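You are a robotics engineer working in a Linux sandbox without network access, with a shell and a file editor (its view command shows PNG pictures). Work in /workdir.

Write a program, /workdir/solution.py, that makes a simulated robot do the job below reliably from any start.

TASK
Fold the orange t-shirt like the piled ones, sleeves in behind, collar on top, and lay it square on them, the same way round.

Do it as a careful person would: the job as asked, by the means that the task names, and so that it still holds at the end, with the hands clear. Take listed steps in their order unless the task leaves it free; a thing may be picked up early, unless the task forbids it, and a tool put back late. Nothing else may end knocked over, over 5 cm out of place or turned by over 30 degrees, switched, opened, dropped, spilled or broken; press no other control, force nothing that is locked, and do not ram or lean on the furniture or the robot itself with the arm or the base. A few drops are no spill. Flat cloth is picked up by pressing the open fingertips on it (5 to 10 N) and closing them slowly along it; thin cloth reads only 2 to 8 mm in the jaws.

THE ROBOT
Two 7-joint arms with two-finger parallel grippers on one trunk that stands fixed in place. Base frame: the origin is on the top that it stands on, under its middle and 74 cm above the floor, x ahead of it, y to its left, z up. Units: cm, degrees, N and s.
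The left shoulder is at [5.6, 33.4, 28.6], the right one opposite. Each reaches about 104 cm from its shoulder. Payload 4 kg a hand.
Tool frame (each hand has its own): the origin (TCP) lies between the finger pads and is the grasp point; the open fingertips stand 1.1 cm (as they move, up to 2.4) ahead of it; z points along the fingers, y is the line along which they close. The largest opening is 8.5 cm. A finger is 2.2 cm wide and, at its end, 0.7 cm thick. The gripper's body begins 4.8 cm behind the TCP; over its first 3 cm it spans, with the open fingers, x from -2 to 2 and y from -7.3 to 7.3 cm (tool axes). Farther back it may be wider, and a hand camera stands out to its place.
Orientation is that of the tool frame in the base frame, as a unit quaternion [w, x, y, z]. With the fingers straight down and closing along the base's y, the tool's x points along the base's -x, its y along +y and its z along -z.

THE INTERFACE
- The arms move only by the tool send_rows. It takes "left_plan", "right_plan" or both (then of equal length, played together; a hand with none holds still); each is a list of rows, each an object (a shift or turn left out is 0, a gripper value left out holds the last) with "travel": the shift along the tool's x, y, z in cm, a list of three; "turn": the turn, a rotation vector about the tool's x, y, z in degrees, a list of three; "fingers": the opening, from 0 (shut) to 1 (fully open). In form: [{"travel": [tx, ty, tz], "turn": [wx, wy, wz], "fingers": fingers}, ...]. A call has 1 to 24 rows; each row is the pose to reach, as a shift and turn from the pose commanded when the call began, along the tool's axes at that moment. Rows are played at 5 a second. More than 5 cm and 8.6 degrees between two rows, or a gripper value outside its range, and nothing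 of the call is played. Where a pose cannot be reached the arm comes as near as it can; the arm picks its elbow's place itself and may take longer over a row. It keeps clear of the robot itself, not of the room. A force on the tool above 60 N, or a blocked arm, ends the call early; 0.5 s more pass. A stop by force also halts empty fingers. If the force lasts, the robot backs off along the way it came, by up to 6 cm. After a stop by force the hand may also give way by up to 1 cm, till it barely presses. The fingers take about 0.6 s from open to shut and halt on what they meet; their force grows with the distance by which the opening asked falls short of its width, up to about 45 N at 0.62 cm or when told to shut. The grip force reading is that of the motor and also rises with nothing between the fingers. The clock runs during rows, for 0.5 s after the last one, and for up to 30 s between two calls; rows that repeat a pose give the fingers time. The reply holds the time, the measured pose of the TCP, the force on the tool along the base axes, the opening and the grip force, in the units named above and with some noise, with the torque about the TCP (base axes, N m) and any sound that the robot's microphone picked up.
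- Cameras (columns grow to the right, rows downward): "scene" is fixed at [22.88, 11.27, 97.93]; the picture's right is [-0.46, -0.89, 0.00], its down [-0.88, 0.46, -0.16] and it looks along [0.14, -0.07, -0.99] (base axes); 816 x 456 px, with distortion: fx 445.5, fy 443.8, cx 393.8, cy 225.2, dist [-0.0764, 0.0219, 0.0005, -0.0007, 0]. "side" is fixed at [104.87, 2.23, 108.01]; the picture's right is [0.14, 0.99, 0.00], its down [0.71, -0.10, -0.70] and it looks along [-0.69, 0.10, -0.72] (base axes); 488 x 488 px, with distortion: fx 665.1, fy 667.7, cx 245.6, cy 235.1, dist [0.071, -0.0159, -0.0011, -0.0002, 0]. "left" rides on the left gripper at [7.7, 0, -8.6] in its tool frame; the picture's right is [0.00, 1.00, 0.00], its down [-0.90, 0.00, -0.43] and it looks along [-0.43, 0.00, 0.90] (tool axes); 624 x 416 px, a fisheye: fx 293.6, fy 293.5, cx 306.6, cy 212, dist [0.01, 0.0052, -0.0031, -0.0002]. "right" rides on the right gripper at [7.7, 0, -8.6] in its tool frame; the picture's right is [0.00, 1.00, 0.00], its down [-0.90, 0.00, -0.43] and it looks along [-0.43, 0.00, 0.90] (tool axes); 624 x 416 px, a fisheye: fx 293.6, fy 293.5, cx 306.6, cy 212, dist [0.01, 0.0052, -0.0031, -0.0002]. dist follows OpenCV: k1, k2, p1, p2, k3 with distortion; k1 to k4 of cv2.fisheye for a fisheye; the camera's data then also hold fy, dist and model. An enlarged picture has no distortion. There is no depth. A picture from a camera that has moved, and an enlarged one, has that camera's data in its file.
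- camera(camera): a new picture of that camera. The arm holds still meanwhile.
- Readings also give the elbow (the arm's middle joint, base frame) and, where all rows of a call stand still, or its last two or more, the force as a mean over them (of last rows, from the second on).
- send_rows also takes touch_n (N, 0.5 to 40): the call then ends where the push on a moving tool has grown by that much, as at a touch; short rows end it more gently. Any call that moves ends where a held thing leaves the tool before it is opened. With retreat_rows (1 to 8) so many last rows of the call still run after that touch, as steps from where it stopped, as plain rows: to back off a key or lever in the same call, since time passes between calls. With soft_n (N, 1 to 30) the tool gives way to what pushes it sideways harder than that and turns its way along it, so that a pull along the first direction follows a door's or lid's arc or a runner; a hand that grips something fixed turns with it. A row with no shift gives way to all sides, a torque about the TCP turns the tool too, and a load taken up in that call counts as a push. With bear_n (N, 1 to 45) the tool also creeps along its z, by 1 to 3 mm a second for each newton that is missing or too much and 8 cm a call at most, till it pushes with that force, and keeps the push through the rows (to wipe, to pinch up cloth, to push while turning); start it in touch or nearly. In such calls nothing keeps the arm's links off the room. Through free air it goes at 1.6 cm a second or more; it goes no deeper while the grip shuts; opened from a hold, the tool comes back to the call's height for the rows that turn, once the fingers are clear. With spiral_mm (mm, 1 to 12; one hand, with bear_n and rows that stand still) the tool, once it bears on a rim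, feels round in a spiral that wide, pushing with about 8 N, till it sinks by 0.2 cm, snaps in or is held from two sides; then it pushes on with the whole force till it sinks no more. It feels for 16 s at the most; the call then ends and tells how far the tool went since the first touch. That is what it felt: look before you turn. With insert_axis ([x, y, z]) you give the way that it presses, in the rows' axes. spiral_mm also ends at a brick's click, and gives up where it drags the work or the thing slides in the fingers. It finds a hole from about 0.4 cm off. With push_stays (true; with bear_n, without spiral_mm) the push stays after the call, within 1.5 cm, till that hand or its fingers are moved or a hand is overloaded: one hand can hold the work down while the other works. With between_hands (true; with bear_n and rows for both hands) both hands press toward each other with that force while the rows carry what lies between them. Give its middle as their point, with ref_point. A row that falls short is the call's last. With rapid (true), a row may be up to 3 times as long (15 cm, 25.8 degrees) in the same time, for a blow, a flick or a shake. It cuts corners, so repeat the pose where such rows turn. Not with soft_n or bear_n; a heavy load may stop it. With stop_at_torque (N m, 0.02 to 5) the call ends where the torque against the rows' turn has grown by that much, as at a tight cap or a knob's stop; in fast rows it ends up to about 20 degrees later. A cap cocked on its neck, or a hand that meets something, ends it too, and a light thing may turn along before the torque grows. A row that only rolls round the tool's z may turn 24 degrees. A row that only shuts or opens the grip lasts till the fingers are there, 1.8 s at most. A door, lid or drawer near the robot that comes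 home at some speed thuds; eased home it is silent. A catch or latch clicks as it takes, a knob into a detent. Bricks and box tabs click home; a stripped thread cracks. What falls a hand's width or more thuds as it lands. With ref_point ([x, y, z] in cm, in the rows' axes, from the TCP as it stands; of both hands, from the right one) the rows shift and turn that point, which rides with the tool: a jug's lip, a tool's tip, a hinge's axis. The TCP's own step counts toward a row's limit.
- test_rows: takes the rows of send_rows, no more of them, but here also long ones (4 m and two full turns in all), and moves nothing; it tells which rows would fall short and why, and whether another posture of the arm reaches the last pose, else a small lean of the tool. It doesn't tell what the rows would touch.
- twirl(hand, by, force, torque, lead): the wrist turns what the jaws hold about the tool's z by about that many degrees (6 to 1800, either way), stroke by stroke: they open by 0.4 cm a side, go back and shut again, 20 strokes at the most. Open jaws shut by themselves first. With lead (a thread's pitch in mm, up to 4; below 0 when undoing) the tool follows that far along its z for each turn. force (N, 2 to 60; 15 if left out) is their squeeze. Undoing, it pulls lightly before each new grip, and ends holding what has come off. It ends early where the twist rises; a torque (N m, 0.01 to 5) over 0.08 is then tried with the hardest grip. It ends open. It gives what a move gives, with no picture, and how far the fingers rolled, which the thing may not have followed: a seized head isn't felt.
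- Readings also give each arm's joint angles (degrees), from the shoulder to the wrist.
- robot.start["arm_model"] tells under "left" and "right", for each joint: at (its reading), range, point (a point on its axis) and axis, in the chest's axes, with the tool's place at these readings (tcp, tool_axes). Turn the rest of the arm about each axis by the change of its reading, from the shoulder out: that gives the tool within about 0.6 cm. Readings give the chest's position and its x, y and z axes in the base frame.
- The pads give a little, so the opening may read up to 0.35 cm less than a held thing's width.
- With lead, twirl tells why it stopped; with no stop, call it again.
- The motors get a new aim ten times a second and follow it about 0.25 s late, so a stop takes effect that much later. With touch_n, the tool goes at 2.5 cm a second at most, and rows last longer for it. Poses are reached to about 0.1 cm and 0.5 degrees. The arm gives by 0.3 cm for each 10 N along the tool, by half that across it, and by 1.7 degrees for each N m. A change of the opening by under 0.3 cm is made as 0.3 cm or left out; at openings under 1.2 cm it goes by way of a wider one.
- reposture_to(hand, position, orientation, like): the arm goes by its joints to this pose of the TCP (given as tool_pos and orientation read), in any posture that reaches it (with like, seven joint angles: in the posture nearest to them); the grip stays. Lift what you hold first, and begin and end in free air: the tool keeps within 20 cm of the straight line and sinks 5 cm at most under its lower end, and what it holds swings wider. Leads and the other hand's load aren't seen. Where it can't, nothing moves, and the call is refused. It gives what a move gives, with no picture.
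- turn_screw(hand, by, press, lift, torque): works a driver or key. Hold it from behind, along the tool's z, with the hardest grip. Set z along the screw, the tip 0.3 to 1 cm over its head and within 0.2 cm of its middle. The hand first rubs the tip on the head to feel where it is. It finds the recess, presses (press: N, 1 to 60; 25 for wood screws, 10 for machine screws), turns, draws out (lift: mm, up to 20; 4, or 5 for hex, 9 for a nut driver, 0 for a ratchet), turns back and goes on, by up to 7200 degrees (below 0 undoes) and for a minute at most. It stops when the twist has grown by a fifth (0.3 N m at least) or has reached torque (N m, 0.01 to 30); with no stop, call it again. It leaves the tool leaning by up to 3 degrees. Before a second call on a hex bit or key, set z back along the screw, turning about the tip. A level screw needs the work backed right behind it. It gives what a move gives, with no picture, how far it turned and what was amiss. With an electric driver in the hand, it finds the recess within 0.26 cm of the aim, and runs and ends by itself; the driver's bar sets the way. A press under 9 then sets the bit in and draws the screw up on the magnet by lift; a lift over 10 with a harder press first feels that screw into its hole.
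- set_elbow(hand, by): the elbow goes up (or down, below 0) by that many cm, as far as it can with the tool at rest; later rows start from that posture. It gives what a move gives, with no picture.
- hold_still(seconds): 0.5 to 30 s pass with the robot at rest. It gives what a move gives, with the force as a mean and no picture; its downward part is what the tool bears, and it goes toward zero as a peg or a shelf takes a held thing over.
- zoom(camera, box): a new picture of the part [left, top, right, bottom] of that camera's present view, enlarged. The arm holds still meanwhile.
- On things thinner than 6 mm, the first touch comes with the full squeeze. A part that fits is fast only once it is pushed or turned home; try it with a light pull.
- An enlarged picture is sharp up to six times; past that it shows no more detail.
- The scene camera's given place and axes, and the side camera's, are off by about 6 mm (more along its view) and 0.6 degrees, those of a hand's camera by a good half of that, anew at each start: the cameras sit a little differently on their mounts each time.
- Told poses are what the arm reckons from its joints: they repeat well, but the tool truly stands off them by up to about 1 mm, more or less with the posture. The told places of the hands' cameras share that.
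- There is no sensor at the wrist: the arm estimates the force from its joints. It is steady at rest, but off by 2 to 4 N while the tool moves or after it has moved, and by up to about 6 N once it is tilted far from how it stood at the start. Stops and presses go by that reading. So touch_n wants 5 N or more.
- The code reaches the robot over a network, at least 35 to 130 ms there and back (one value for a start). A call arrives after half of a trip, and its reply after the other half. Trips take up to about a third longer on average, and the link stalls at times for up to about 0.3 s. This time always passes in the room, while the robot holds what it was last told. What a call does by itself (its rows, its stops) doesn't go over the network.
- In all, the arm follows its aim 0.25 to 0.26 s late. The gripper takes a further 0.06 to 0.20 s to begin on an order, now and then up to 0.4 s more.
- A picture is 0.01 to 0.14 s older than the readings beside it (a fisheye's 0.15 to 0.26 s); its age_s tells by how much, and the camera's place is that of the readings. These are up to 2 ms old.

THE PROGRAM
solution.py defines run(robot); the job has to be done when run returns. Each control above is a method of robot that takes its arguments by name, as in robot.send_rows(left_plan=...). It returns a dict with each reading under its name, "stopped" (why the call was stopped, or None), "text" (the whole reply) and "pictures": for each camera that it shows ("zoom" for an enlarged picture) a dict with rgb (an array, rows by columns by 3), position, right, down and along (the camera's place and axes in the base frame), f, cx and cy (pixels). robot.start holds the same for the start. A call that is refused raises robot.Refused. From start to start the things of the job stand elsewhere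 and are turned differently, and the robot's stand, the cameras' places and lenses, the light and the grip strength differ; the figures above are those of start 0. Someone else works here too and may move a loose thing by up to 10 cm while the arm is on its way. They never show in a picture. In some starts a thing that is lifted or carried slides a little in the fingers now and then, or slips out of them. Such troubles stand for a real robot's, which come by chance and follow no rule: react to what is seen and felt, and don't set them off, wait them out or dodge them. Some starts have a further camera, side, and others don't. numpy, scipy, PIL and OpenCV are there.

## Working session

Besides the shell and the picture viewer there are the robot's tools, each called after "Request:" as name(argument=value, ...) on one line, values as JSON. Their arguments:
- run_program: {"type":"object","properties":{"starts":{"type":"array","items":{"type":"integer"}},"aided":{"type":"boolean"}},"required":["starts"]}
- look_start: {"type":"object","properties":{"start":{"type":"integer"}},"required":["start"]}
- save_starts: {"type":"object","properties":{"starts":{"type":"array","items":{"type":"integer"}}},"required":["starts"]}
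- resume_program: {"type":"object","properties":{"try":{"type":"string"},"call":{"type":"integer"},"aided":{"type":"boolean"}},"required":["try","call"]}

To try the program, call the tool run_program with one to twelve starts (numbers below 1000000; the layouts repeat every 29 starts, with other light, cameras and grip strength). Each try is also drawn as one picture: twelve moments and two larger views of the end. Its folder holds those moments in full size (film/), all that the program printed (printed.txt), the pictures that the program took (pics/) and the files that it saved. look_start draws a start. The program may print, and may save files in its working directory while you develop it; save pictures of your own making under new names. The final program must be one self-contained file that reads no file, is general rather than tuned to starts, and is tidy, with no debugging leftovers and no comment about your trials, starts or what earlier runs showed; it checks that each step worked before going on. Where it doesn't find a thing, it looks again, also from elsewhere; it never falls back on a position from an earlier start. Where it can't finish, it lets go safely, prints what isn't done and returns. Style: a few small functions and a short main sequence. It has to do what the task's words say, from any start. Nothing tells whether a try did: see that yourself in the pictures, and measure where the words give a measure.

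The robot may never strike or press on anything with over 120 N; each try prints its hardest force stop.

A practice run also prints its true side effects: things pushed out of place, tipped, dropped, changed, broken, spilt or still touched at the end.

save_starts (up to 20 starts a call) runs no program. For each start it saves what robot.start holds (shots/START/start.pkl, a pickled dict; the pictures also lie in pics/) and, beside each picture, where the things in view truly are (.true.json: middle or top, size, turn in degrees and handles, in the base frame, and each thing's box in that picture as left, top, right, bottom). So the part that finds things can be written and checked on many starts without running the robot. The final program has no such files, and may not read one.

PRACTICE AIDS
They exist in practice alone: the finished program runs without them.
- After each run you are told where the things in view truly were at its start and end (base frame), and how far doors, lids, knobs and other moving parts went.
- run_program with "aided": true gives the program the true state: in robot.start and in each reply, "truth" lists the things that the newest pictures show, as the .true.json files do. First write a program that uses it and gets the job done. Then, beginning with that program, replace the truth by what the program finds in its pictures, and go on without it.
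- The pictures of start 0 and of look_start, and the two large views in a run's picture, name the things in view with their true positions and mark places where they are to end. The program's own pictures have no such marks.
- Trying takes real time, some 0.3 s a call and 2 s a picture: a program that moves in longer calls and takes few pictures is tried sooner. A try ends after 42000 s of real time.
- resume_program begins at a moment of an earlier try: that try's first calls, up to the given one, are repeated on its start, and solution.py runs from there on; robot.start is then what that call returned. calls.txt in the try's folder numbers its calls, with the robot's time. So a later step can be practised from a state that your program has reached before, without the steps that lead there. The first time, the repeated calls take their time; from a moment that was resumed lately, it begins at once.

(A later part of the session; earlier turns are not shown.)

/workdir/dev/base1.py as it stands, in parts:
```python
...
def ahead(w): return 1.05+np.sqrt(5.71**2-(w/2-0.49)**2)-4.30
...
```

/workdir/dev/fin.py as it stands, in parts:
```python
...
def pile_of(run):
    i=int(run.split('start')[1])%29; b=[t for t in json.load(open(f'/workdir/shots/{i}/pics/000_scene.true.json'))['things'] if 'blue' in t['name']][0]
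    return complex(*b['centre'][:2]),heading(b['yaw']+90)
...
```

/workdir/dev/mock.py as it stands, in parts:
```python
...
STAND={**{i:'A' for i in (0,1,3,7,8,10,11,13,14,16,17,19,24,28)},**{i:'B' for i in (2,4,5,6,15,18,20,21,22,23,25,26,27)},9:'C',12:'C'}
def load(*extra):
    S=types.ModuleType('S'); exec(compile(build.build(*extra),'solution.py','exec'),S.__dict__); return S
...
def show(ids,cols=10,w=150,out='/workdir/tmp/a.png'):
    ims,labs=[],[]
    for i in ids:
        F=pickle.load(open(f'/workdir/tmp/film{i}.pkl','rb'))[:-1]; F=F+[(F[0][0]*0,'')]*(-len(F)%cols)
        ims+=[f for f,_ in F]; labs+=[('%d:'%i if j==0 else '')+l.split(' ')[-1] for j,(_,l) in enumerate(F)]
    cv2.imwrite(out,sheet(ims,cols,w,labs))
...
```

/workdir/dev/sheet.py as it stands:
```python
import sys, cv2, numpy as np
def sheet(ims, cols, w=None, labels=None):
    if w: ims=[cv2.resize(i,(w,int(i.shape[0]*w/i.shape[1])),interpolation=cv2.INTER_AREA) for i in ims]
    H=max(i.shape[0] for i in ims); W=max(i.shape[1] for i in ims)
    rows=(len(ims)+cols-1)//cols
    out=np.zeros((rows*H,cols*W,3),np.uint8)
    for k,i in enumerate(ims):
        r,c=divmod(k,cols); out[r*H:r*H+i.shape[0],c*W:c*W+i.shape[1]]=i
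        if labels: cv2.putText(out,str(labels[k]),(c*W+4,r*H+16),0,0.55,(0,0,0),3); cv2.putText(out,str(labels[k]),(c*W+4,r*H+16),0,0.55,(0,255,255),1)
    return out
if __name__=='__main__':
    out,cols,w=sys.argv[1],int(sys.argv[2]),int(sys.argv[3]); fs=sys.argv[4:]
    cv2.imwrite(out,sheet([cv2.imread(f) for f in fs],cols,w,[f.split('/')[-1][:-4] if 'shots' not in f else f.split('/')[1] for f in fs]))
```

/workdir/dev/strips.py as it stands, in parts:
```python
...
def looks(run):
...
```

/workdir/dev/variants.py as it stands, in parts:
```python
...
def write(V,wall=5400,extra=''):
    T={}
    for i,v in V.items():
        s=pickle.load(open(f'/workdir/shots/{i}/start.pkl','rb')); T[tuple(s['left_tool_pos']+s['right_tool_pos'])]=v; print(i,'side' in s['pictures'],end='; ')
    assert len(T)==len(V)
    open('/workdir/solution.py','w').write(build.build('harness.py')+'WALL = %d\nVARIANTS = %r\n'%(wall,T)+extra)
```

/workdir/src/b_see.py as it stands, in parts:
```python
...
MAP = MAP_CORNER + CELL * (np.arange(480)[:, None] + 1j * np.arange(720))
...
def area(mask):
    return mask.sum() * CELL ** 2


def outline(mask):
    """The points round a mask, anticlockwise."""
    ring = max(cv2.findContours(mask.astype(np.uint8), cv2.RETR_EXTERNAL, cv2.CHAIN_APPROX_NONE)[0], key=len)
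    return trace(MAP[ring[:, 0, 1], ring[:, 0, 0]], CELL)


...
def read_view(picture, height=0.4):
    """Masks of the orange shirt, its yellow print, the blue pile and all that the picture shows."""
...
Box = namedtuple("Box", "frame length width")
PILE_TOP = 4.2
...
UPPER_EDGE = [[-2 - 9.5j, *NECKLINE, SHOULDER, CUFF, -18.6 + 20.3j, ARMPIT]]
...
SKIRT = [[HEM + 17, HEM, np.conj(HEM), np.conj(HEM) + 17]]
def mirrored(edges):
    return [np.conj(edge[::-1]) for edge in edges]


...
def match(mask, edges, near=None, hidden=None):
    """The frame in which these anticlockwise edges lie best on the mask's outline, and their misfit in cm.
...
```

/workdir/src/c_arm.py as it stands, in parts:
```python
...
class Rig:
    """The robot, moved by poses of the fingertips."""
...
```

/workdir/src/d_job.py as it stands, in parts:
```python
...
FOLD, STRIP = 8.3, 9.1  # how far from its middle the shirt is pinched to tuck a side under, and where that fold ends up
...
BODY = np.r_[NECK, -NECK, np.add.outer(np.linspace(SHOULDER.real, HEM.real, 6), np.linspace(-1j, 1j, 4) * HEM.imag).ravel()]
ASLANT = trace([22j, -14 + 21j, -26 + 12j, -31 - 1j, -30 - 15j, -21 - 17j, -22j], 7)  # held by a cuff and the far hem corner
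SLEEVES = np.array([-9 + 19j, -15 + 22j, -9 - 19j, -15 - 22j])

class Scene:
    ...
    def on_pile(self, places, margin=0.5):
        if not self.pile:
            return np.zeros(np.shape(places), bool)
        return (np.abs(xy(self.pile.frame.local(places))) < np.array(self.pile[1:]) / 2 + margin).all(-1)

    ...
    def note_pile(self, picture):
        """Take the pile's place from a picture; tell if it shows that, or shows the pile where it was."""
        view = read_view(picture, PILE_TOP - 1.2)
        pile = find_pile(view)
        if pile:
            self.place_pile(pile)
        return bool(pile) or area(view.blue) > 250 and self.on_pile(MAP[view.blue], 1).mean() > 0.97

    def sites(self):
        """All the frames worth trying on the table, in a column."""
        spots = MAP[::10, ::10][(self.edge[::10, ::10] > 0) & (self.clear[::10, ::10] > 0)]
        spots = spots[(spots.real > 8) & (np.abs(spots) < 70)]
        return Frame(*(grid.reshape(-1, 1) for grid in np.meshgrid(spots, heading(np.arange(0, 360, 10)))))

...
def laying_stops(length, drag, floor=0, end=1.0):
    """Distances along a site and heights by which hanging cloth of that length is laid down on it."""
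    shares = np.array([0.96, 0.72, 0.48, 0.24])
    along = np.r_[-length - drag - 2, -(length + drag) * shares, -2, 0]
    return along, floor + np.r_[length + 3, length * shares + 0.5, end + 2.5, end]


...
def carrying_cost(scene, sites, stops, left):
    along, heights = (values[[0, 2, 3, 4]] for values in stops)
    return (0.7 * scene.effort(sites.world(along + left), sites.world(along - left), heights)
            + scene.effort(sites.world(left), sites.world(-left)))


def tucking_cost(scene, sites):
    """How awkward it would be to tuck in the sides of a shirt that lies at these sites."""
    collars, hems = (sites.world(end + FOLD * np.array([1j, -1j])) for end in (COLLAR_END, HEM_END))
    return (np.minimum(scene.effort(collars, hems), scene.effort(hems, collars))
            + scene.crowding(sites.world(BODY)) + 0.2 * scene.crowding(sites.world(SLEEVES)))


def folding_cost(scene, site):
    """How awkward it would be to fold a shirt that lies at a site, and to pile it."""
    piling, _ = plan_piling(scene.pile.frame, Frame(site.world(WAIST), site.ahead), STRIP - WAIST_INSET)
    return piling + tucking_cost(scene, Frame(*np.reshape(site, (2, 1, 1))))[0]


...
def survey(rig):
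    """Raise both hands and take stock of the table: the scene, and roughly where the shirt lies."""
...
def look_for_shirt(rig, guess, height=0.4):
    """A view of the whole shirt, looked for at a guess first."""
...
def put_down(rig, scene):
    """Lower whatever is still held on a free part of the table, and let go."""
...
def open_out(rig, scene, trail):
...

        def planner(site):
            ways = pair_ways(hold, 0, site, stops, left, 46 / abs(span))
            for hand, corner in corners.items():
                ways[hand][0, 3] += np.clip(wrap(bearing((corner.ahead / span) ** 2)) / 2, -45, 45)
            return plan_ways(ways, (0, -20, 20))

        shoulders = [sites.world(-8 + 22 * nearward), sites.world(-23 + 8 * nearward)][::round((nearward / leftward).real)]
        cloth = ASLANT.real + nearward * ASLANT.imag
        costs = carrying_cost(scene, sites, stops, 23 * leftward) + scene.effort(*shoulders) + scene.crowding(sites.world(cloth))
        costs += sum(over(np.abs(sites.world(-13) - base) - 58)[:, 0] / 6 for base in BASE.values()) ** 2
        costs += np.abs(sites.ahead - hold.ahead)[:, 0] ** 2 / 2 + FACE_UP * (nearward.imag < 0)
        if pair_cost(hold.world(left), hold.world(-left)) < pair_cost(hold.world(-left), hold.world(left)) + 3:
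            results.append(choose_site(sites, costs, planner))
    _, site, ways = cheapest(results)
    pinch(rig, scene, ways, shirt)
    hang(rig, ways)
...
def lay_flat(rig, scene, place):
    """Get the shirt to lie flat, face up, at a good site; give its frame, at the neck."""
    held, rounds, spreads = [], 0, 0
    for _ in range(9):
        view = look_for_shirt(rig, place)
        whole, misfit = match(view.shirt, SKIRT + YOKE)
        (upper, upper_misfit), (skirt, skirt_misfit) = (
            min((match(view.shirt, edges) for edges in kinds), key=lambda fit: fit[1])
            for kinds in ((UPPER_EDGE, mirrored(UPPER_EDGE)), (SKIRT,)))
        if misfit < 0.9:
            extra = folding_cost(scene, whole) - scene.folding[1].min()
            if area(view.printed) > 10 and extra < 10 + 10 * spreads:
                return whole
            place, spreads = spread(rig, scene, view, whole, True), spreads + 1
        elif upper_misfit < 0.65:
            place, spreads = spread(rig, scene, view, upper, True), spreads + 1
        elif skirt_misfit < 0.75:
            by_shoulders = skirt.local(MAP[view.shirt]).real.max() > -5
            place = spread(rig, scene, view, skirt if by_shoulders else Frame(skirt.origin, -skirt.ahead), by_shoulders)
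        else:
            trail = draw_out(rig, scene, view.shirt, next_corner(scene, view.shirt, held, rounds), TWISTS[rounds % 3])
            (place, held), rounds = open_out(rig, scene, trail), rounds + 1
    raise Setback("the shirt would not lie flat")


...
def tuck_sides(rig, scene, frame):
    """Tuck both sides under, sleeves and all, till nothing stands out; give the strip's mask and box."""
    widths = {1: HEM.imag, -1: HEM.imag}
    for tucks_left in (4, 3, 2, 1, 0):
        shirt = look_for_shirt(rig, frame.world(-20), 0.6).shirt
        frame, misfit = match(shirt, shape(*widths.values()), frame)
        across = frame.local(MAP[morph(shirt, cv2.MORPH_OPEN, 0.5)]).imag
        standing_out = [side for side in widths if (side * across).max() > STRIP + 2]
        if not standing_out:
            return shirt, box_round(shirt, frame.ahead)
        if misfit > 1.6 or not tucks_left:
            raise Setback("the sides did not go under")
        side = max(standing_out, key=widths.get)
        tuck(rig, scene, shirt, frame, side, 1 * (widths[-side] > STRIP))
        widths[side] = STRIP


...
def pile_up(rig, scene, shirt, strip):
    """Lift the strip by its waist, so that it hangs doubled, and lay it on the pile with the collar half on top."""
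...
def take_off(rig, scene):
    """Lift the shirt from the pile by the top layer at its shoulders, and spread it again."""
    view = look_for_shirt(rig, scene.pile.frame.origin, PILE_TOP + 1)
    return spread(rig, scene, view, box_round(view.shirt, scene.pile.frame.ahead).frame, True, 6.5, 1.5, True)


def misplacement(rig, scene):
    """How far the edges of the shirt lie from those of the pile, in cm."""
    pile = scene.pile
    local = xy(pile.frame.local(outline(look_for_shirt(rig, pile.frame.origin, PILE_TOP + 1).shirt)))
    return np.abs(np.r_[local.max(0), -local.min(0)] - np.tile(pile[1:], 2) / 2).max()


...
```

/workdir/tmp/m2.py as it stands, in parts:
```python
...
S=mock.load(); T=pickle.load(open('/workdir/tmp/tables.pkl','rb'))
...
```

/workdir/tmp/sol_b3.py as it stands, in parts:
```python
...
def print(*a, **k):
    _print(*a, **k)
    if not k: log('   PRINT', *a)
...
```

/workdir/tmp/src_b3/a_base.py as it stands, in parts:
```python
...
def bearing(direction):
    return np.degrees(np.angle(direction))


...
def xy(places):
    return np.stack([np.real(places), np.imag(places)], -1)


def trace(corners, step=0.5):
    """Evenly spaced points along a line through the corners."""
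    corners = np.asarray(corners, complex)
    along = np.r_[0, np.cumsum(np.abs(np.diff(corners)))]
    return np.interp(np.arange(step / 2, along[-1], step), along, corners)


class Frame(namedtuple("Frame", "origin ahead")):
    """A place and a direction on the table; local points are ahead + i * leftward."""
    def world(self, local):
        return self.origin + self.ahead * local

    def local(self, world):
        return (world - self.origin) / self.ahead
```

View /workdir/tmp/a.png

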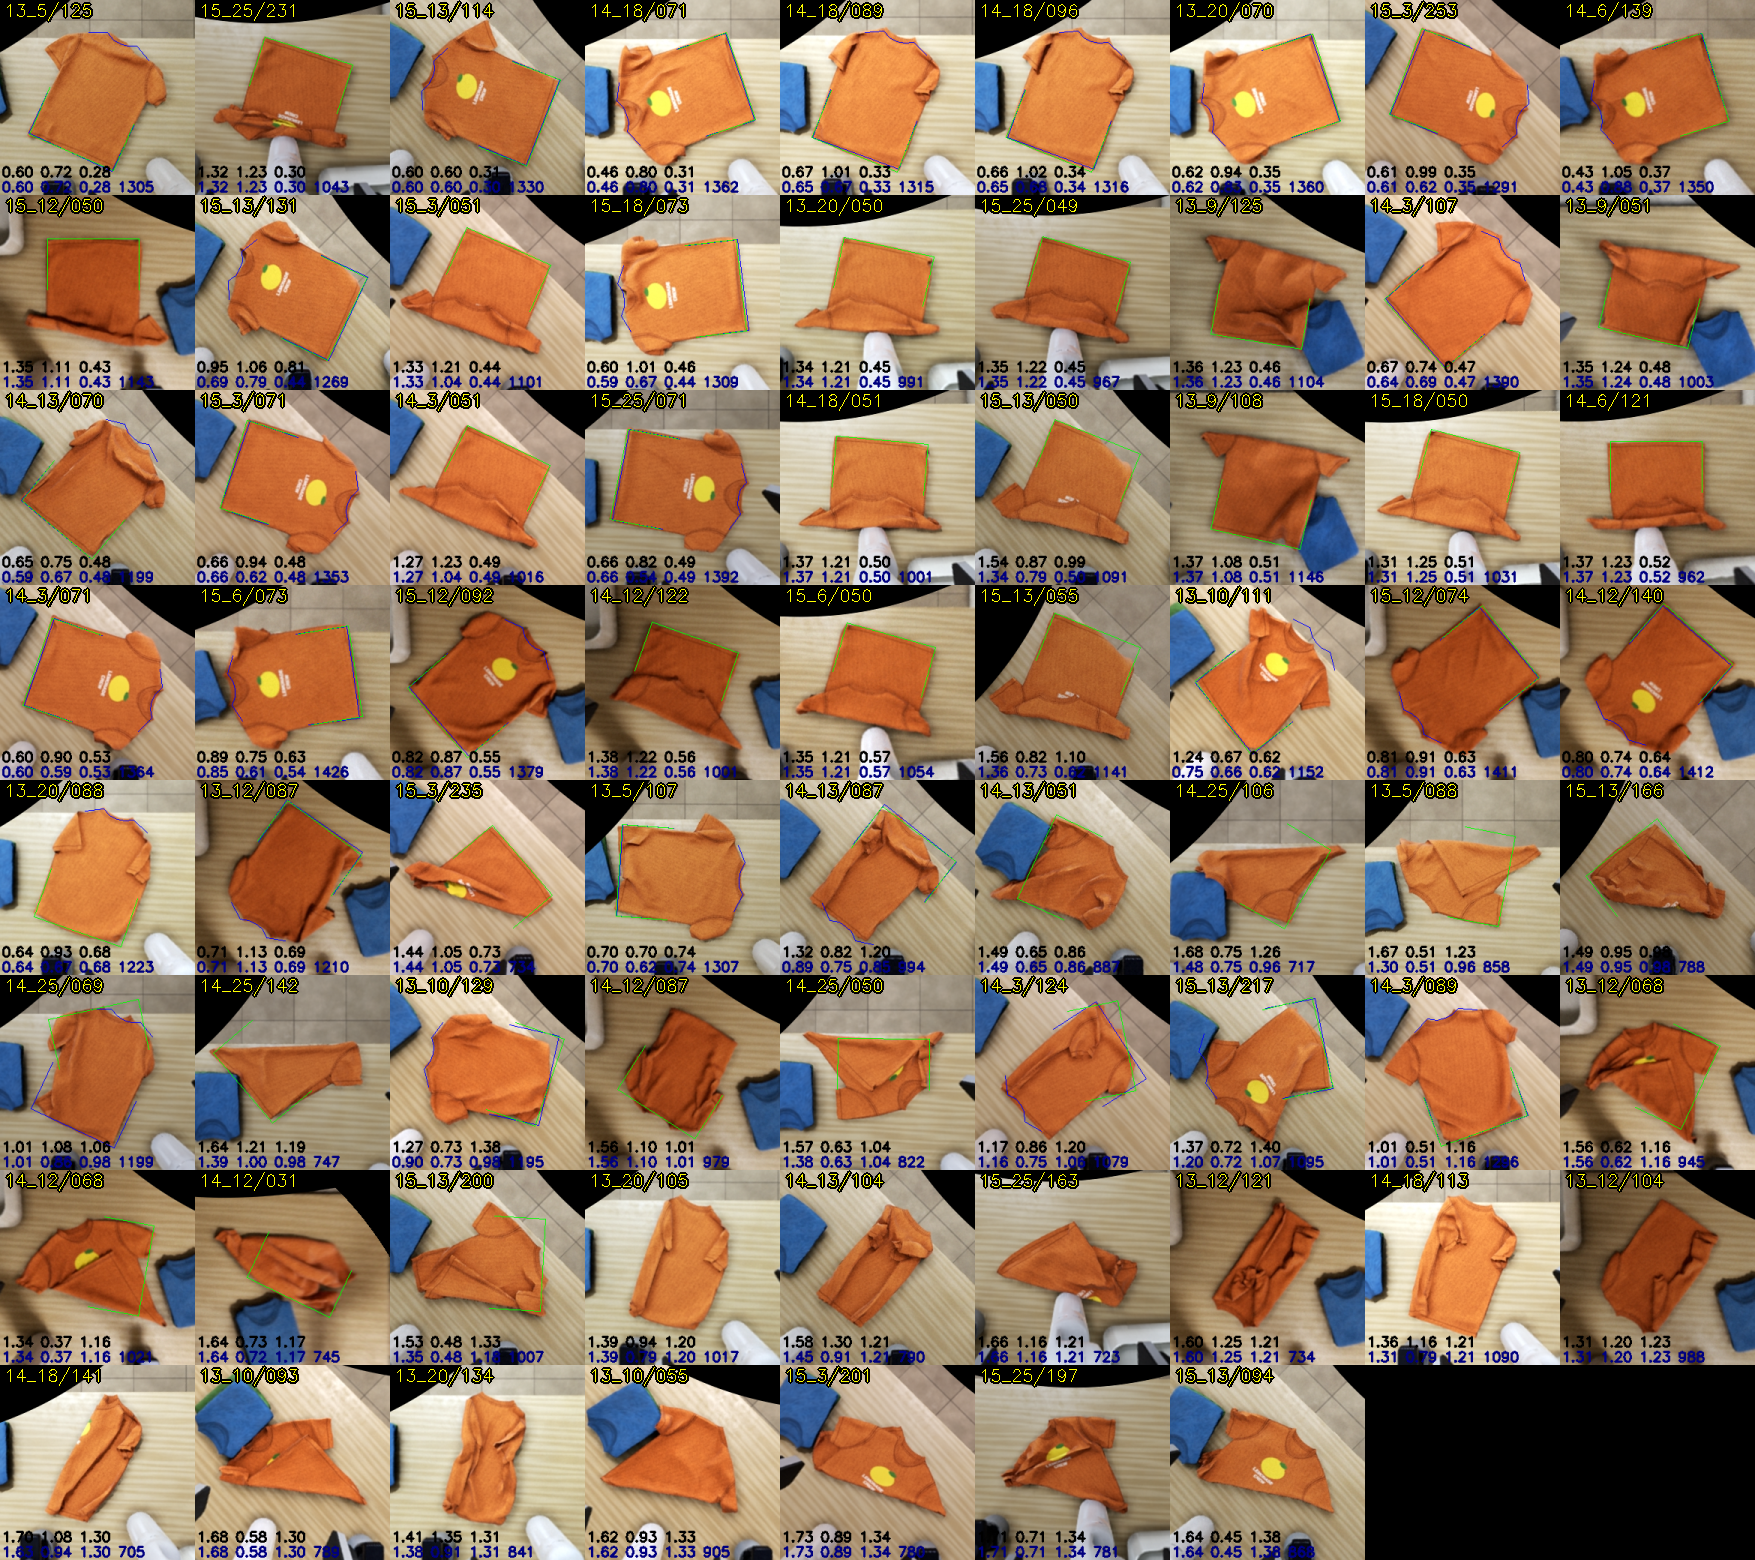

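```bash
cd /workdir; grep -h "ALL" runs/015_start12/log.txt runs/015_start6/log.txt runs/015_start18/log.txt | cut -c1-2600; grep -h "pile \|box " runs/015_start12/log.txt runs/015_start6/log.txt runs/015_start18/log.txt | grep -v "^[0-9]"
```

```text
   ALL [{'name': 'orange t-shirt', 'centre': [25.4, -15.5, 5.7], 'corners': [[38.3, -23.3, 4.7], [32.8, -3.9, 5.5], [13.3, -10.7, 5.5], [18.2, -26.7, 5.7]], 'top_z': 8.6, 'own_corners': [[30.8, -5.7, 4.6], [31.9, -18.2, 5.5], [30.9, -13.1, 4.7], [29.5, -12.2, 4.6]], 'lies_open': 0.31, 'neck': [37.9, -14.5, 4.2]}, {'name': 'folded blue t-shirt', 'centre': [25.6, -15.6, 3.1], 'size': [18.9, 22.9, 2.1], 'yaw': -75.0, 'tilt': 0, 'foot_top_z': [2.1, 4.2]}, {'name': 'folded green t-shirt', 'centre': [25.8, -15.8, 1.0], 'size': [18.9, 22.9, 2.1], 'yaw': -78.0, 'tilt': 0, 'foot_top_z': [-0.2, 2.2]}]
   ALL [{'name': 'orange t-shirt', 'centre': [32.1, 19.6, 5.4], 'corners': [[20.0, 28.4, 5.9], [27.2, 6.2, 4.6], [43.9, 13.8, 6.0], [38.9, 32.1, 6.7]], 'top_z': 8.9, 'own_corners': [[27.3, 8.2, 3.5], [21.0, 27.5, 4.2], [24.7, 19.8, 4.8], [26.6, 13.4, 5.1]], 'lies_open': 0.33, 'neck': [21.7, 15.8, 4.3]}, {'name': 'folded blue t-shirt', 'centre': [31.8, 19.8, 3.1], 'size': [18.9, 22.9, 2.1], 'yaw': 109.0, 'tilt': 0, 'foot_top_z': [2.1, 4.2]}, {'name': 'folded green t-shirt', 'centre': [31.5, 20.3, 1.0], 'size': [18.9, 22.9, 2.1], 'yaw': 106.0, 'tilt': 0, 'foot_top_z': [-0.2, 2.2]}]
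   ALL [{'name': 'orange t-shirt', 'centre': [31.4, 18.2, 5.5], 'corners': [[20.7, 28.9, 3.9], [19.8, 9.5, 2.9], [42.2, 9.4, 5.5], [41.8, 26.3, 5.5]], 'top_z': 8.9, 'own_corners': [[28.4, 13.3, 5.4], [25.5, 26.8, 4.6], [25.0, 22.8, 4.3], [21.4, 16.5, 4.6]], 'lies_open': 0.34, 'neck': [18.0, 18.2, 3.7]}, {'name': 'folded blue t-shirt', 'centre': [30.2, 18.7, 3.1], 'size': [18.9, 22.9, 2.1], 'yaw': 88.0, 'tilt': 0, 'foot_top_z': [2.1, 4.2]}, {'name': 'folded green t-shirt', 'centre': [30.4, 19.8, 1.0], 'size': [18.9, 22.9, 2.1], 'yaw': 86.0, 'tilt': 0, 'foot_top_z': [-0.2, 2.2]}]
   pile (26.0,-15.1) 15.2 21.7 x 17.9
   box (40.6,15.6) -48.9 43.6 x 18.3
   pile (26.2,-15.1) 15.4 21.6 x 17.8
   pile (32.2,20.1) -161.2 21.4 x 17.9
   box (34.2,-11.8) 99.6 43.9 x 19.6
   pile None
   pile (30.6,18.6) -180.0 21.8 x 17.8
   box (35.3,-11.3) 96.9 43.0 x 18.9
   pile None
```

```bash
cd /workdir; python3 - <<'E'
p='src/d_job.py'; s=open(p).read()
def rep(a,b):
    global s
    assert s.count(a)==1,(a,s.count(a)); s=s.replace(a,b)
rep('''ASLANT = trace([22j, -14 + 21j, -26 + 12j, -31 - 1j, -30 - 15j, -21 - 17j, -22j], 7)  # held by a cuff and the far hem corner
''','''OPENED = trace([22j, -14 + 20j, -29 + 14j, -31, -30 - 15j, -21 - 17j, -22j], 7)  # as laid down by a cuff and the far end
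''')
rep("cloth = ASLANT.real + nearward * ASLANT.imag","cloth = OPENED.real + nearward * OPENED.imag")
rep('''        (upper, upper_misfit), (skirt, skirt_misfit) = (
            min((match(view.shirt, edges) for edges in kinds), key=lambda fit: fit[1])
            for kinds in ((UPPER_EDGE, mirrored(UPPER_EDGE)), (SKIRT,)))
        if misfit < 0.9:
''','''        upper, upper_misfit = min(match(view.shirt, UPPER_EDGE), match(view.shirt, mirrored(UPPER_EDGE)), key=lambda fit: fit[1])
        skirt, skirt_misfit = match(view.shirt, SKIRT, hidden=scene.edge < 0.5)
        if misfit < 0.96:
''')
rep("> STRIP + 2]","> STRIP + 1.6]")
rep("area(view.blue) > 250 and self.on_pile(MAP[view.blue], 1).mean() > 0.97","area(view.blue) > 200 and self.on_pile(MAP[view.blue], 1.2).mean() > 0.95")
old=s[s.index('def misplacement('):]
new='''def flaws_of(view, pile):
    """What may be amiss with the piled shirt, each as a share of what would still pass."""
    ring = pile.frame.local(outline(view.shirt))
    overhangs = np.array([xy(ring).max(0), -xy(ring).min(0)]) - (np.array(pile[1:]) + ROUNDING) / 2
    flanks = [side * ring.imag[(side * ring.imag > 5) & (np.abs(ring.real) < 9)] for side in (1, -1)]
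    emblem = pile.frame.local(MAP[view.printed])
    return {"its edges are off those of the pile": np.abs(overhangs).max() / 2.5,
            "its size is not that of the others": np.abs(overhangs.sum(0)).max() / 2.5,
            "something sticks out": max(flank.max() - np.median(flank) if len(flank) else 9 for flank in flanks) / 1.5,
            "it is not square": (1 - area(view.shirt) / np.ptp(xy(ring), axis=0).prod()) / 0.2,
            "its front is not in the middle on top": abs(emblem.imag.mean()) / 2.5 if area(view.printed) > 20 else 9,
            "the pile shows beside it": area(view.blue) / 70}


ROUNDING = 1.1  # by how much a folded shirt is larger than its top looks


def inspect(rig, scene):
    """The worst flaw of the piled shirt, and how grave it is."""
    flaws = flaws_of(look_for_shirt(rig, scene.pile.frame.origin, PILE_TOP + 1), scene.pile)
    return max(flaws.items(), key=lambda flaw: flaw[1])


LAST_START, TIME_LIMIT = 620, 900


def run(robot):
    rig = Rig(robot)
    scene, place = survey(rig)
    for _ in range(12):
        try:
            frame = lay_flat(rig, scene, place)
            pile_up(rig, scene, *tuck_sides(rig, scene, frame))
            flaw, gravity = inspect(rig, scene)
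            if gravity < 1:
                return print("The shirt lies folded on the pile.")
            if rig.state["time_s"] > LAST_START:
                return print("Not done: the shirt lies on the pile, but", flaw)
            print("Folding again:", flaw)
            place = take_off(rig, scene)
        except Setback as setback:
            print("Setback:", setback)
            put_down(rig, scene)
        if rig.state["time_s"] > TIME_LIMIT:
            break
    print("Not done: the shirt is not folded on the pile.")
'''
s=s.replace(old,new); open(p,'w').write(s)
E
cat > tmp/m5.py <<'E'
import sys,glob,re,os; sys.path.insert(0,'/workdir/tmp')
from m2 import *
import cam,strips,fin
for run in sys.argv[1:]:
    o,a=fin.pile_of(run)
    for w,f,_ in strips.looks(run):
        if re.search('misplace|inspect',w):
            v=S.read_view(cam.load(f),5.2); print(run,{k.split()[1]:round(float(x),2) for k,x in S.flaws_of(v,S.Box(S.Frame(o,a),21.8,17.8)).items()})
E
python3 tmp/m5.py 015_start12 015_start6 015_start18
(time python3 dev/mock.py 0 6 12 15 24 26 begin="'flat'" cloth=3 TMAX=330 V=1) 2>&1 | cut -c1-700
```

```text
015_start12 {'edges': 0.98, 'size': 1.09, 'sticks': 0.81, 'is': 0.69, 'front': 0.3, 'pile': 0.28}
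015_start6 {'edges': 1.13, 'size': 1.85, 'sticks': 0.92, 'is': 0.74, 'front': 0.15, 'pile': 0.0}
015_start18 {'edges': 1.06, 'size': 1.65, 'sticks': 0.78, 'is': 1.0, 'front': 0.26, 'pile': 0.06}
0 A GOOD z4.1 L23.5 W17.4 s0.5 e[-1.2,1.8,-0.3,-1.2] top0.98 t92 act34 cpu6 wall27 |tuck 8/3 l@[-5+5j-5+10j] r@[-40+5j-40+10j] ~llook-38 |tuck 1/0 l@[-5-10j-5-5j] r@[-40-10j-40-5j] |pile_u 1/4 l@[-25-15j-25-10j-25-5j] r@[-25+5j-25+15j-20+5j] ~rlook-45 <The shirt lies folded on the pile.> 
6 B GOOD z3.6 L23.3 W18.8 s0.9 e[-1.5,1.8,0.9,-1.0] top0.99 t91 act37 cpu6 wall30 |tuck 0/0 l@[-40+5j-40+10j] r@[-5+5j-5+10j] |tuck 2/0 l@[-40-10j-40-5j] r@[-5-10j-5-5j] |pile_u 2/1 l@[-25-15j-25-10j-25-5j] r@[-25+5j-25+15j-20+5j] ~llook88 <The shirt lies folded on the pile.> 
      s:pile_u/hang/carry=50#45l[20,16,30,-59,15,-17] e:pile_u/carry=91#46l e:pile_u/let_go/glide=91#47l e:look_f/look_a/travel=88#48l
12 C GOOD z4.1 L23.0 W19.9 s1.2 e[-1.4,1.5,1.4,-0.4] top0.99 t99 act31 cpu6 wall27 |tuck 1/0 l@[-5+5j-5+10j] r@[-40+5j-40+10j] |tuck 1/0 l@[-5-10j-5-5j] r@[-40-10j] |pile_u 1/4 l@[-25+5j-25+10j-25+15j] r@[-25-15j-25-10j-25-5j] <The shirt lies folded on the pile.> 
24 A BAD z3.7 L23.6 W19.3 s0.8 e[-1.7,2.5,1.8,-1.4] top0.97 t96 act31 cpu6 wall27 |tuck 4/0 l@[-5+5j-5+10j] r@[-40+5j-40+10j] ~llook-38 |tuck 1/0 l@[-5-10j-5-5j] r@[-40-10j-40-5j] |pile_u 1/2 l@[-25-15j-25-10j-25-5j] r@[-25+5j-25+15j-20+5j] <The shirt lies folded on the pile.> 
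15 B GOOD z3.6 L23.1 W19.4 s0.9 e[-1.6,1.8,1.2,-0.7] top0.97 t300 act133 cpu14 wall100 |spread 70/0 l@[-5-10j-5-5j0-5j] r@[-10+15j-5+10j-5+15j] |spread 71/2 l@[-25-15j-25-10j-20-15j] r@[-5+10j-5+15j] ~llook51 |spread 84/1 l@[-25-15j-25-10j-20-15j] r@[-10+15j] |draw_o 8/1 l@[-10+15j-10+20j] |open_o 14/0 l@[-40-10j-35-15j-35-10j] r@[-15+20j-10+20j-10+25j] ~llook44 |spread 87/15 l@[-5-15j-5-10j] r@[-20+20j-15+20j] ~llook-39 |spread 73/10 l@[-40-15j-40-10j] r@[-40+15j] ~rhang-89 ~rlook3 
      s:spread/hang/carry=10#80r[20,-39,41,-108,-9,5] e:spread/hang/carry=89#93r s:pile_u/pinch=8#132r[24,-24,2,19,-9,-3] s:pile_u/pinch/press_=15#135r[24,-24,0,19,-9,-3]
26 B BAD z-1.9 L22.3 W42.1 s15.1 e[-26.0,25.4,37.3,-14.2] top0.64 t330 act141 cpu14 wall101 |tuck 1/0 l@[-40+5j-40+10j] r@[-5+5j-5+10j] |tuck 3/0 ~rpinc58 l@[-40-10j-40-5j] r@[-5-10j-5-5j] |pile_u 3/15 l@[-25-15j-25-10j-25-5j] r@[-25+5j-25+15j-20+5j] <Folding again: something sticks out> |spread 78/1 l@[-5-5j-5-0j] r@[-40+10j-10+10j-5+5j] ~llook57 ~rlook-33 |draw_o 2/1 r@[-40-15j-40-10j-35-15j] |open_o 12/0 l@[-15+15j-15+20j-10+15j] r@[-40-15j-40-10j-35-15j] |spread 93/15 l@[-5+15j] r@[- 
      s:spread/hang/carry=12#99r[20,-29,41,30,-9,-5] l:spread/hang/carry=0#99r6 p:spread/hang/carry=4#99r e:spread/hang/carry=84#99l p:spread/carry=3#101r e:spread/carry=125#101r e:spread/let_go/glide=125#102r l:spread/let_go/glide=0#102r1 e:look_f/look_a/travel=124#130l l:look_f/look_a/travel=0#130l6

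real	3m25.553s
user	5m42.180s
sys	0m2.551s
```

```bash
cd /workdir; cat > tmp/m3.py <<'E'
import sys; sys.path.insert(0,'/workdir/tmp')
from m2 import *
def job(i):
    sc=scene(i); F,c=sc.folding; out='%d %s %s %d min%.0f '%(i,STAND[i],np.round(sc.pile.frame.origin),S.bearing(sc.pile.frame.ahead),c.min())
    for sh in (1,0):
        L=35 if sh else 38; stops=S.laying_stops(L,3)
        def car(F):
            T=S.Frame(F.world(-7),F.ahead) if sh else S.Frame(F.world(-L),-F.ahead); return np.minimum(*(S.carrying_cost(sc,T,stops,l) for l in (12.5j,-12.5j)))
        f=lambda F,k:'(%.0f,%.0f) %.0f'%(*S.xy(F.world(S.WAIST)[k,0]),S.bearing(F.ahead[k,0]))
        a=car(F); k=(a+c).argmin(); out+=' || %.0f+%.0f %s'%(c[k],a[k],f(F,k))
        A=sc.sites(); a=car(A); t=S.tucking_cost(sc,A); k=(a+t).argmin(); out+=' | all %.0f(%.0f)+%.0f %s'%(t[k],S.folding_cost(sc,S.Frame(A.origin[k,0],A.ahead[k,0])),a[k],f(A,k))
    return out
if __name__=='__main__':
    with Pool(2) as p: print('\n'.join(p.map(job,sorted([int(a) for a in sys.argv[1:]] or range(29),key=STAND.get),1)))
E
python3 tmp/m3.py
```

```text
0 A (44+28j) 118 min17  || 23+8 (25,4) 110 | all 9(30)+5 (29,5) 130 || 23+12 (25,4) 110 | all 6(121)+5 (26,7) -60
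1 A (50+30j) 155 min9  || 9+9 (27,4) 70 | all 5(11)+4 (30,4) 70 || 9+12 (27,4) 70 | all 6(105)+3 (28,10) -50
3 A (48+40j) 149 min7  || 11+2 (35,9) 70 | all 2(43)+2 (35,7) -140 || 7+8 (30,7) 70 | all 2(94)+2 (35,8) 40
7 A (53+24j) 123 min15  || 16+7 (27,2) 70 | all 6(31)+3 (29,8) 130 || 16+12 (27,2) 70 | all 8(141)+1 (29,9) -60
8 A (47+35j) 124 min9  || 9+9 (27,4) 70 | all 5(28)+2 (32,8) 130 || 9+12 (27,4) 70 | all 3(64)+4 (34,7) -120
10 A (45+41j) 122 min11  || 12+2 (32,7) 70 | all 1(84)+4 (34,9) -120 || 12+7 (32,7) 70 | all 2(83)+2 (35,11) -110
11 A (50+37j) 109 min13  || 16+0 (31,8) 120 | all 3(94)+3 (34,7) -130 || 16+4 (31,8) 120 | all 3(114)+3 (36,9) -120
13 A (40+37j) 150 min8  || 14+1 (32,4) 70 | all 4(10)+4 (30,4) 70 || 8+12 (27,4) 70 | all 3(50)+4 (30,6) -110
14 A (53+26j) 148 min10  || 11+7 (27,2) 70 | all 6(20)+2 (32,8) 130 || 11+12 (27,2) 70 | all 7(85)+1 (29,9) -60
16 A (43+30j) 106 min18  || 21+10 (26,3) 120 | all 5(125)+11 (29,2) -120 || 21+15 (26,3) 120 | all 11(130)+4 (31,2) -120
17 A (42+26j) 131 min20  || 21+11 (25,-3) 70 | all 12(59)+11 (29,-0) -130 || 20+19 (22,0) 90 | all 19(64)+3 (31,-1) -120
19 A (39+34j) 140 min11  || 11+7 (27,2) 70 | all 5(53)+7 (31,4) -120 || 11+12 (27,2) 70 | all 5(53)+6 (31,4) -120
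24 A (48+42j) 109 min17  || 21+1 (35,7) 70 | all 3(65)+2 (35,7) -140 || 17+8 (30,7) 70 | all 1(151)+2 (35,11) -110
28 A (46+28j) 118 min15  || 19+10 (27,2) 70 | all 7(30)+5 (29,5) 130 || 19+12 (27,2) 70 | all 6(121)+5 (26,7) -60
2 B (25+12j) -166 min20  || 20+10 (31,-21) -100 | all 3(30)+8 (34,-18) -80 || 23+17 (33,-20) -90 | all 3(45)+9 (34,-19) 100
4 B (29+9j) 167 min17  || 17+13 (34,-23) -100 | all 3(26)+12 (35,-23) -90 || 29+13 (35,-18) -90 | all 3(111)+15 (35,-25) 90
5 B (34+26j) -172 min12  || 14+2 (34,-8) -100 | all 3(14)+1 (34,-6) -100 || 14+5 (31,-6) -80 | all 5(17)+0 (32,-8) 70
6 B (32+20j) -161 min14  || 16+4 (34,-13) -100 | all 2(15)+5 (34,-13) -80 || 14+10 (31,-13) -80 | all 3(26)+6 (34,-14) 100
15 B (30+12j) 149 min25  || 31+18 (31,-15) 160 | all 3(51)+10 (35,-20) -90 || 31+22 (31,-15) 160 | all 3(116)+15 (35,-25) 90
18 B (30+19j) 178 min14  || 16+5 (34,-13) -80 | all 3(16)+5 (34,-13) -80 || 14+11 (33,-13) -90 | all 3(26)+6 (34,-14) 100
20 B (31+23j) 177 min17  || 17+4 (34,-11) -80 | all 3(17)+2 (34,-11) -100 || 17+8 (34,-11) -80 | all 2(20)+5 (34,-12) 100
21 B (25+6j) 180 min19  || 20+12 (33,-27) -110 | all 6(27)+12 (35,-23) -90 || 20+26 (33,-27) -110 | all 2(128)+18 (32,-27) 90
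22 B (23+13j) -147 min19  || 26+4 (35,-19) -110 | all 4(28)+8 (34,-18) -80 || 22+17 (33,-18) -90 | all 3(90)+9 (34,-19) 100
23 B (23+12j) 151 min28  || 38+17 (30,-21) 110 | all 3(71)+10 (34,-21) -80 || 38+20 (30,-21) 110 | all 3(63)+12 (34,-22) 100
25 B (30+23j) 180 min15  || 15+4 (34,-11) -80 | all 3(16)+2 (34,-11) -100 || 15+8 (34,-11) -80 | all 2(20)+5 (34,-12) 100
26 B (24+6j) 154 min41  || 45+12 (33,-27) -110 | all 6(46)+13 (34,-23) -80 || 52+17 (31,-21) -80 | all 1(132)+22 (31,-29) 100
27 B (23+13j) -158 min23  || 27+5 (36,-16) -100 | all 3(30)+8 (34,-18) -80 || 25+17 (33,-20) -90 | all 2(82)+9 (34,-19) 100
9 C (25-10j) 22 min17  || 19+2 (41,16) -30 | all 1(76)+1 (46,13) 120 || 19+0 (41,16) -30 | all 4(19)+0 (41,16) -30
12 C (26-16j) 14 min12  || 14+3 (41,13) 60 | all 1(109)+0 (42,13) 130 || 12+2 (40,12) 0 | all 2(18)+0 (41,17) -50
```

```bash
cd /workdir; python3 -c "
import sys; sys.path.insert(0,'dev'); import mock; mock.show([15,26],8,190)"
```

```text
(no output)
```

View /workdir/tmp/a.png

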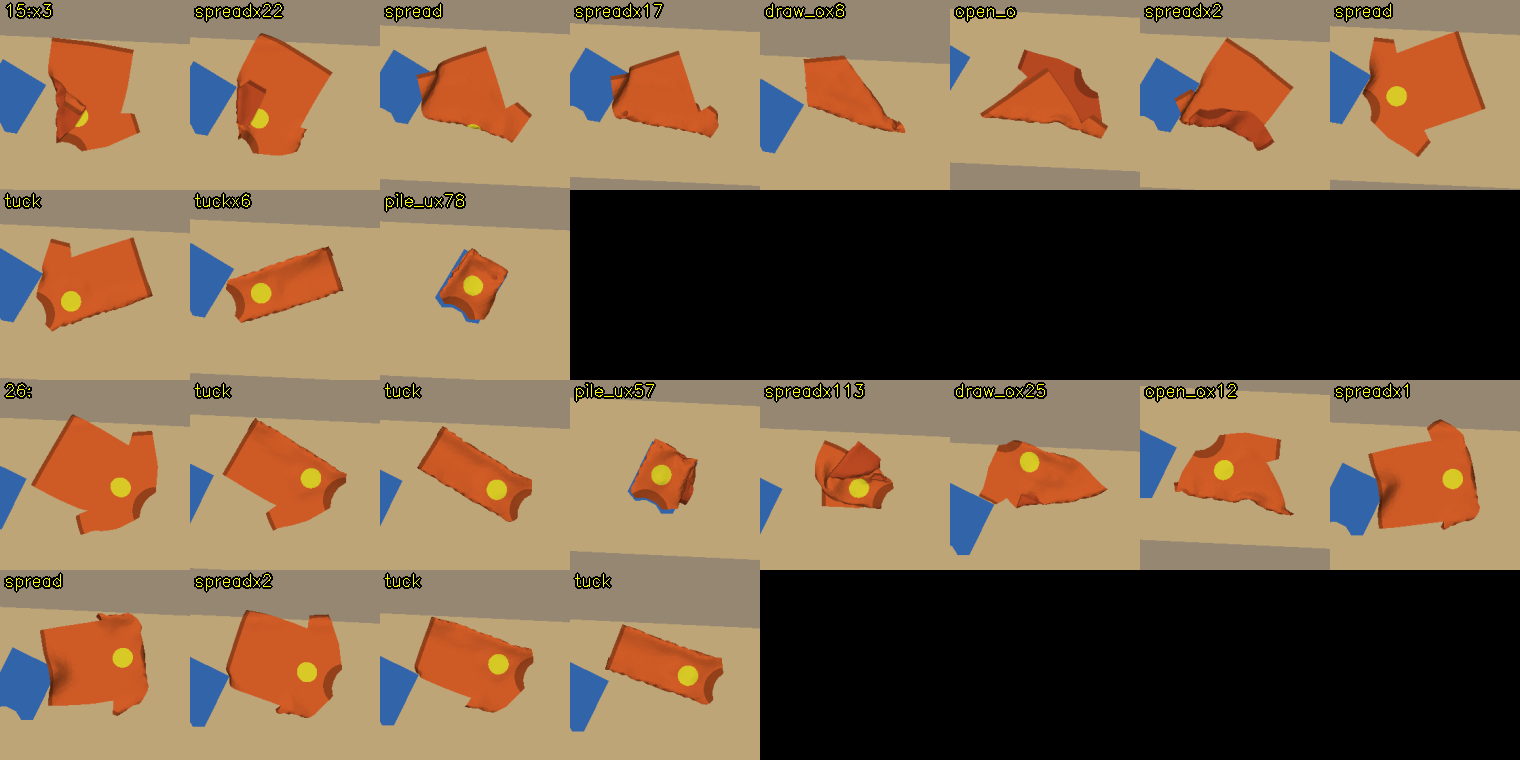

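```bash
cd /workdir; sed -i 's/scene.pile.frame.ahead).frame, True, 6.5, 1.5, True)/scene.pile.frame.ahead).frame, True, 5.8, -0.5, True)/' src/d_job.py; grep -n "LAST\b" tmp/src_b3/d_job.py; (time python3 dev/mock.py 9 13 17 24 25 26 cloth=3 TMAX=330) 2>&1 | cut -c1-620
```

```text
445:WAIST_INSET, SLACK, LAST, END, WAIST_TWIST = 2.3, 1.5, -9.5, 2.4, 0
455:    stops = LAST + (1 - WAIST) * np.array([1, 1, 0.5, 0]), PILE_TOP + np.array([2 - WAIST, -1 - WAIST, (END - 1 - WAIST) / 2, END])
13 A BAD z-1.9 L22.2 W41.9 s15.2 e[-4.7,4.0,45.1,-22.1] top0.62 t330 act166 cpu17 wall118 |draw_o 3/1 |open_o 11/0 |spread 39/4 |spread 26/0 ~llook56 |draw_o 6/1 |open_o 11/0 ~rlook-35 |spread 20/0 ~llook39 |spread 19/0 |spread 19/0 |spread 51/20 |tuck 3/0 ~rlook-40 |tuck 1/0 <TMAX> 
      s:spread/hang/carry=11#128l[22,25,44,-21,-5,-9]
9 C BAD z45.5 L13.4 W13.2 s2.4 e[9.9,-19.4,16.2,-21.9] top0.22 t333 act166 cpu17 wall122 |draw_o 1/1 |open_o 2/0 ~rlook39 |spread 47/1 ~llook-44 |spread 28/0 |spread 28/2 |tuck 10/1 |tuck 3/0 ~rlook-60 |pile_u 3/6 <Folding again: something sticks out> |spread 31/1 ~llook-45 |draw_o 2/1 |open_o 2/0 ~llook33 |draw_o 2/1 <TMAX> 
      w:spread/hang/carry=70#69left
17 A GOOD z4.5 L22.5 W19.4 s0.8 e[-0.9,0.5,0.1,0.5] top0.98 t210 act95 cpu9 wall67 |draw_o 6/1 |open_o 11/4 ~rlook37 |spread 41/1 ~llook-62 |spread 59/2 ~rlook38 |tuck 14/4 ~rlook-34 |tuck 2/0 |pile_u 2/4 ~rlook-35 <The shirt lies folded on the pile.> 
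24 A BAD z26.3 L11.6 W17.0 s0.5 e[4.3,-15.6,-0.7,-1.2] top0.54 t331 act149 cpu15 wall108 |draw_o 3/1 |open_o 4/1 |spread 44/2 ~llook-45 ~rlook45 |tuck 6/1 |tuck 1/0 |pile_u 1/10 <Folding again: its edges are off those of the pile> |spread 48/1 |spread 27/0 |spread 44/2 ~llook-43 ~rlook58 |tuck 6/1 |tuck 2/0 |pile_u 2/11 <TMAX> 
Traceback (most recent call last):
  File "/workdir/dev/mock.py", line 153, in trial
    try: S.run(m)
         ~~~~~^^^
  File "solution.py", line 1063, in run
    _print = print
    
  File "solution.py", line 704, in survey
  File "solution.py", line 712, in look_for_pile
    landings[hand] = raised(grip + shifts[hand], floor + 1.1 * np.sin(np.radians(np.hypot(*grip[4:]))))
    ^^^^^^^^^^^^^^^^^^^^^^^^^^^^^^^^^^^^^^^^^
S.Setback: the pile is not in full view
26 B BAD z1.2 L19.0 W29.8 s10.7 e[-13.7,9.9,22.2,-11.3] top0.67 t23 act1 cpu0 wall1  
25 B BAD z-2.7 L35.5 W43.8 s16.0 e[0.0,12.6,46.3,-21.4] top0.49 t330 act162 cpu14 wall114 |draw_o 2/1 |open_o 12/0 |draw_o 3/1 ~rlook-43 |open_o 13/0 |spread 37/9 ~rlook-80 |tuck 0/0 |tuck 2/0 ~rlook41 |pile_u 2/1 ~lhang67 <Folding again: something sticks out> |spread 37/0 ~llook35 ~rlook-48 |spread 27/1 ~llook-122 |spread 35/1 <TMAX> 
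      s:spread/hang/carry=9#67r[19,-24,41,33,-9,-5] e:look_f/look_a/travel=123#142l c:pile_u/pinch/travel=0#102 c:pile_u/pinch=-1#105

real	5m3.187s
user	8m48.896s
sys	0m4.474s
```

```bash
cd /workdir; python3 -c "
import sys; sys.path.insert(0,'dev'); import mock; mock.show([13,9,24,25,26],12,140)"
```

```text
(no output)
```

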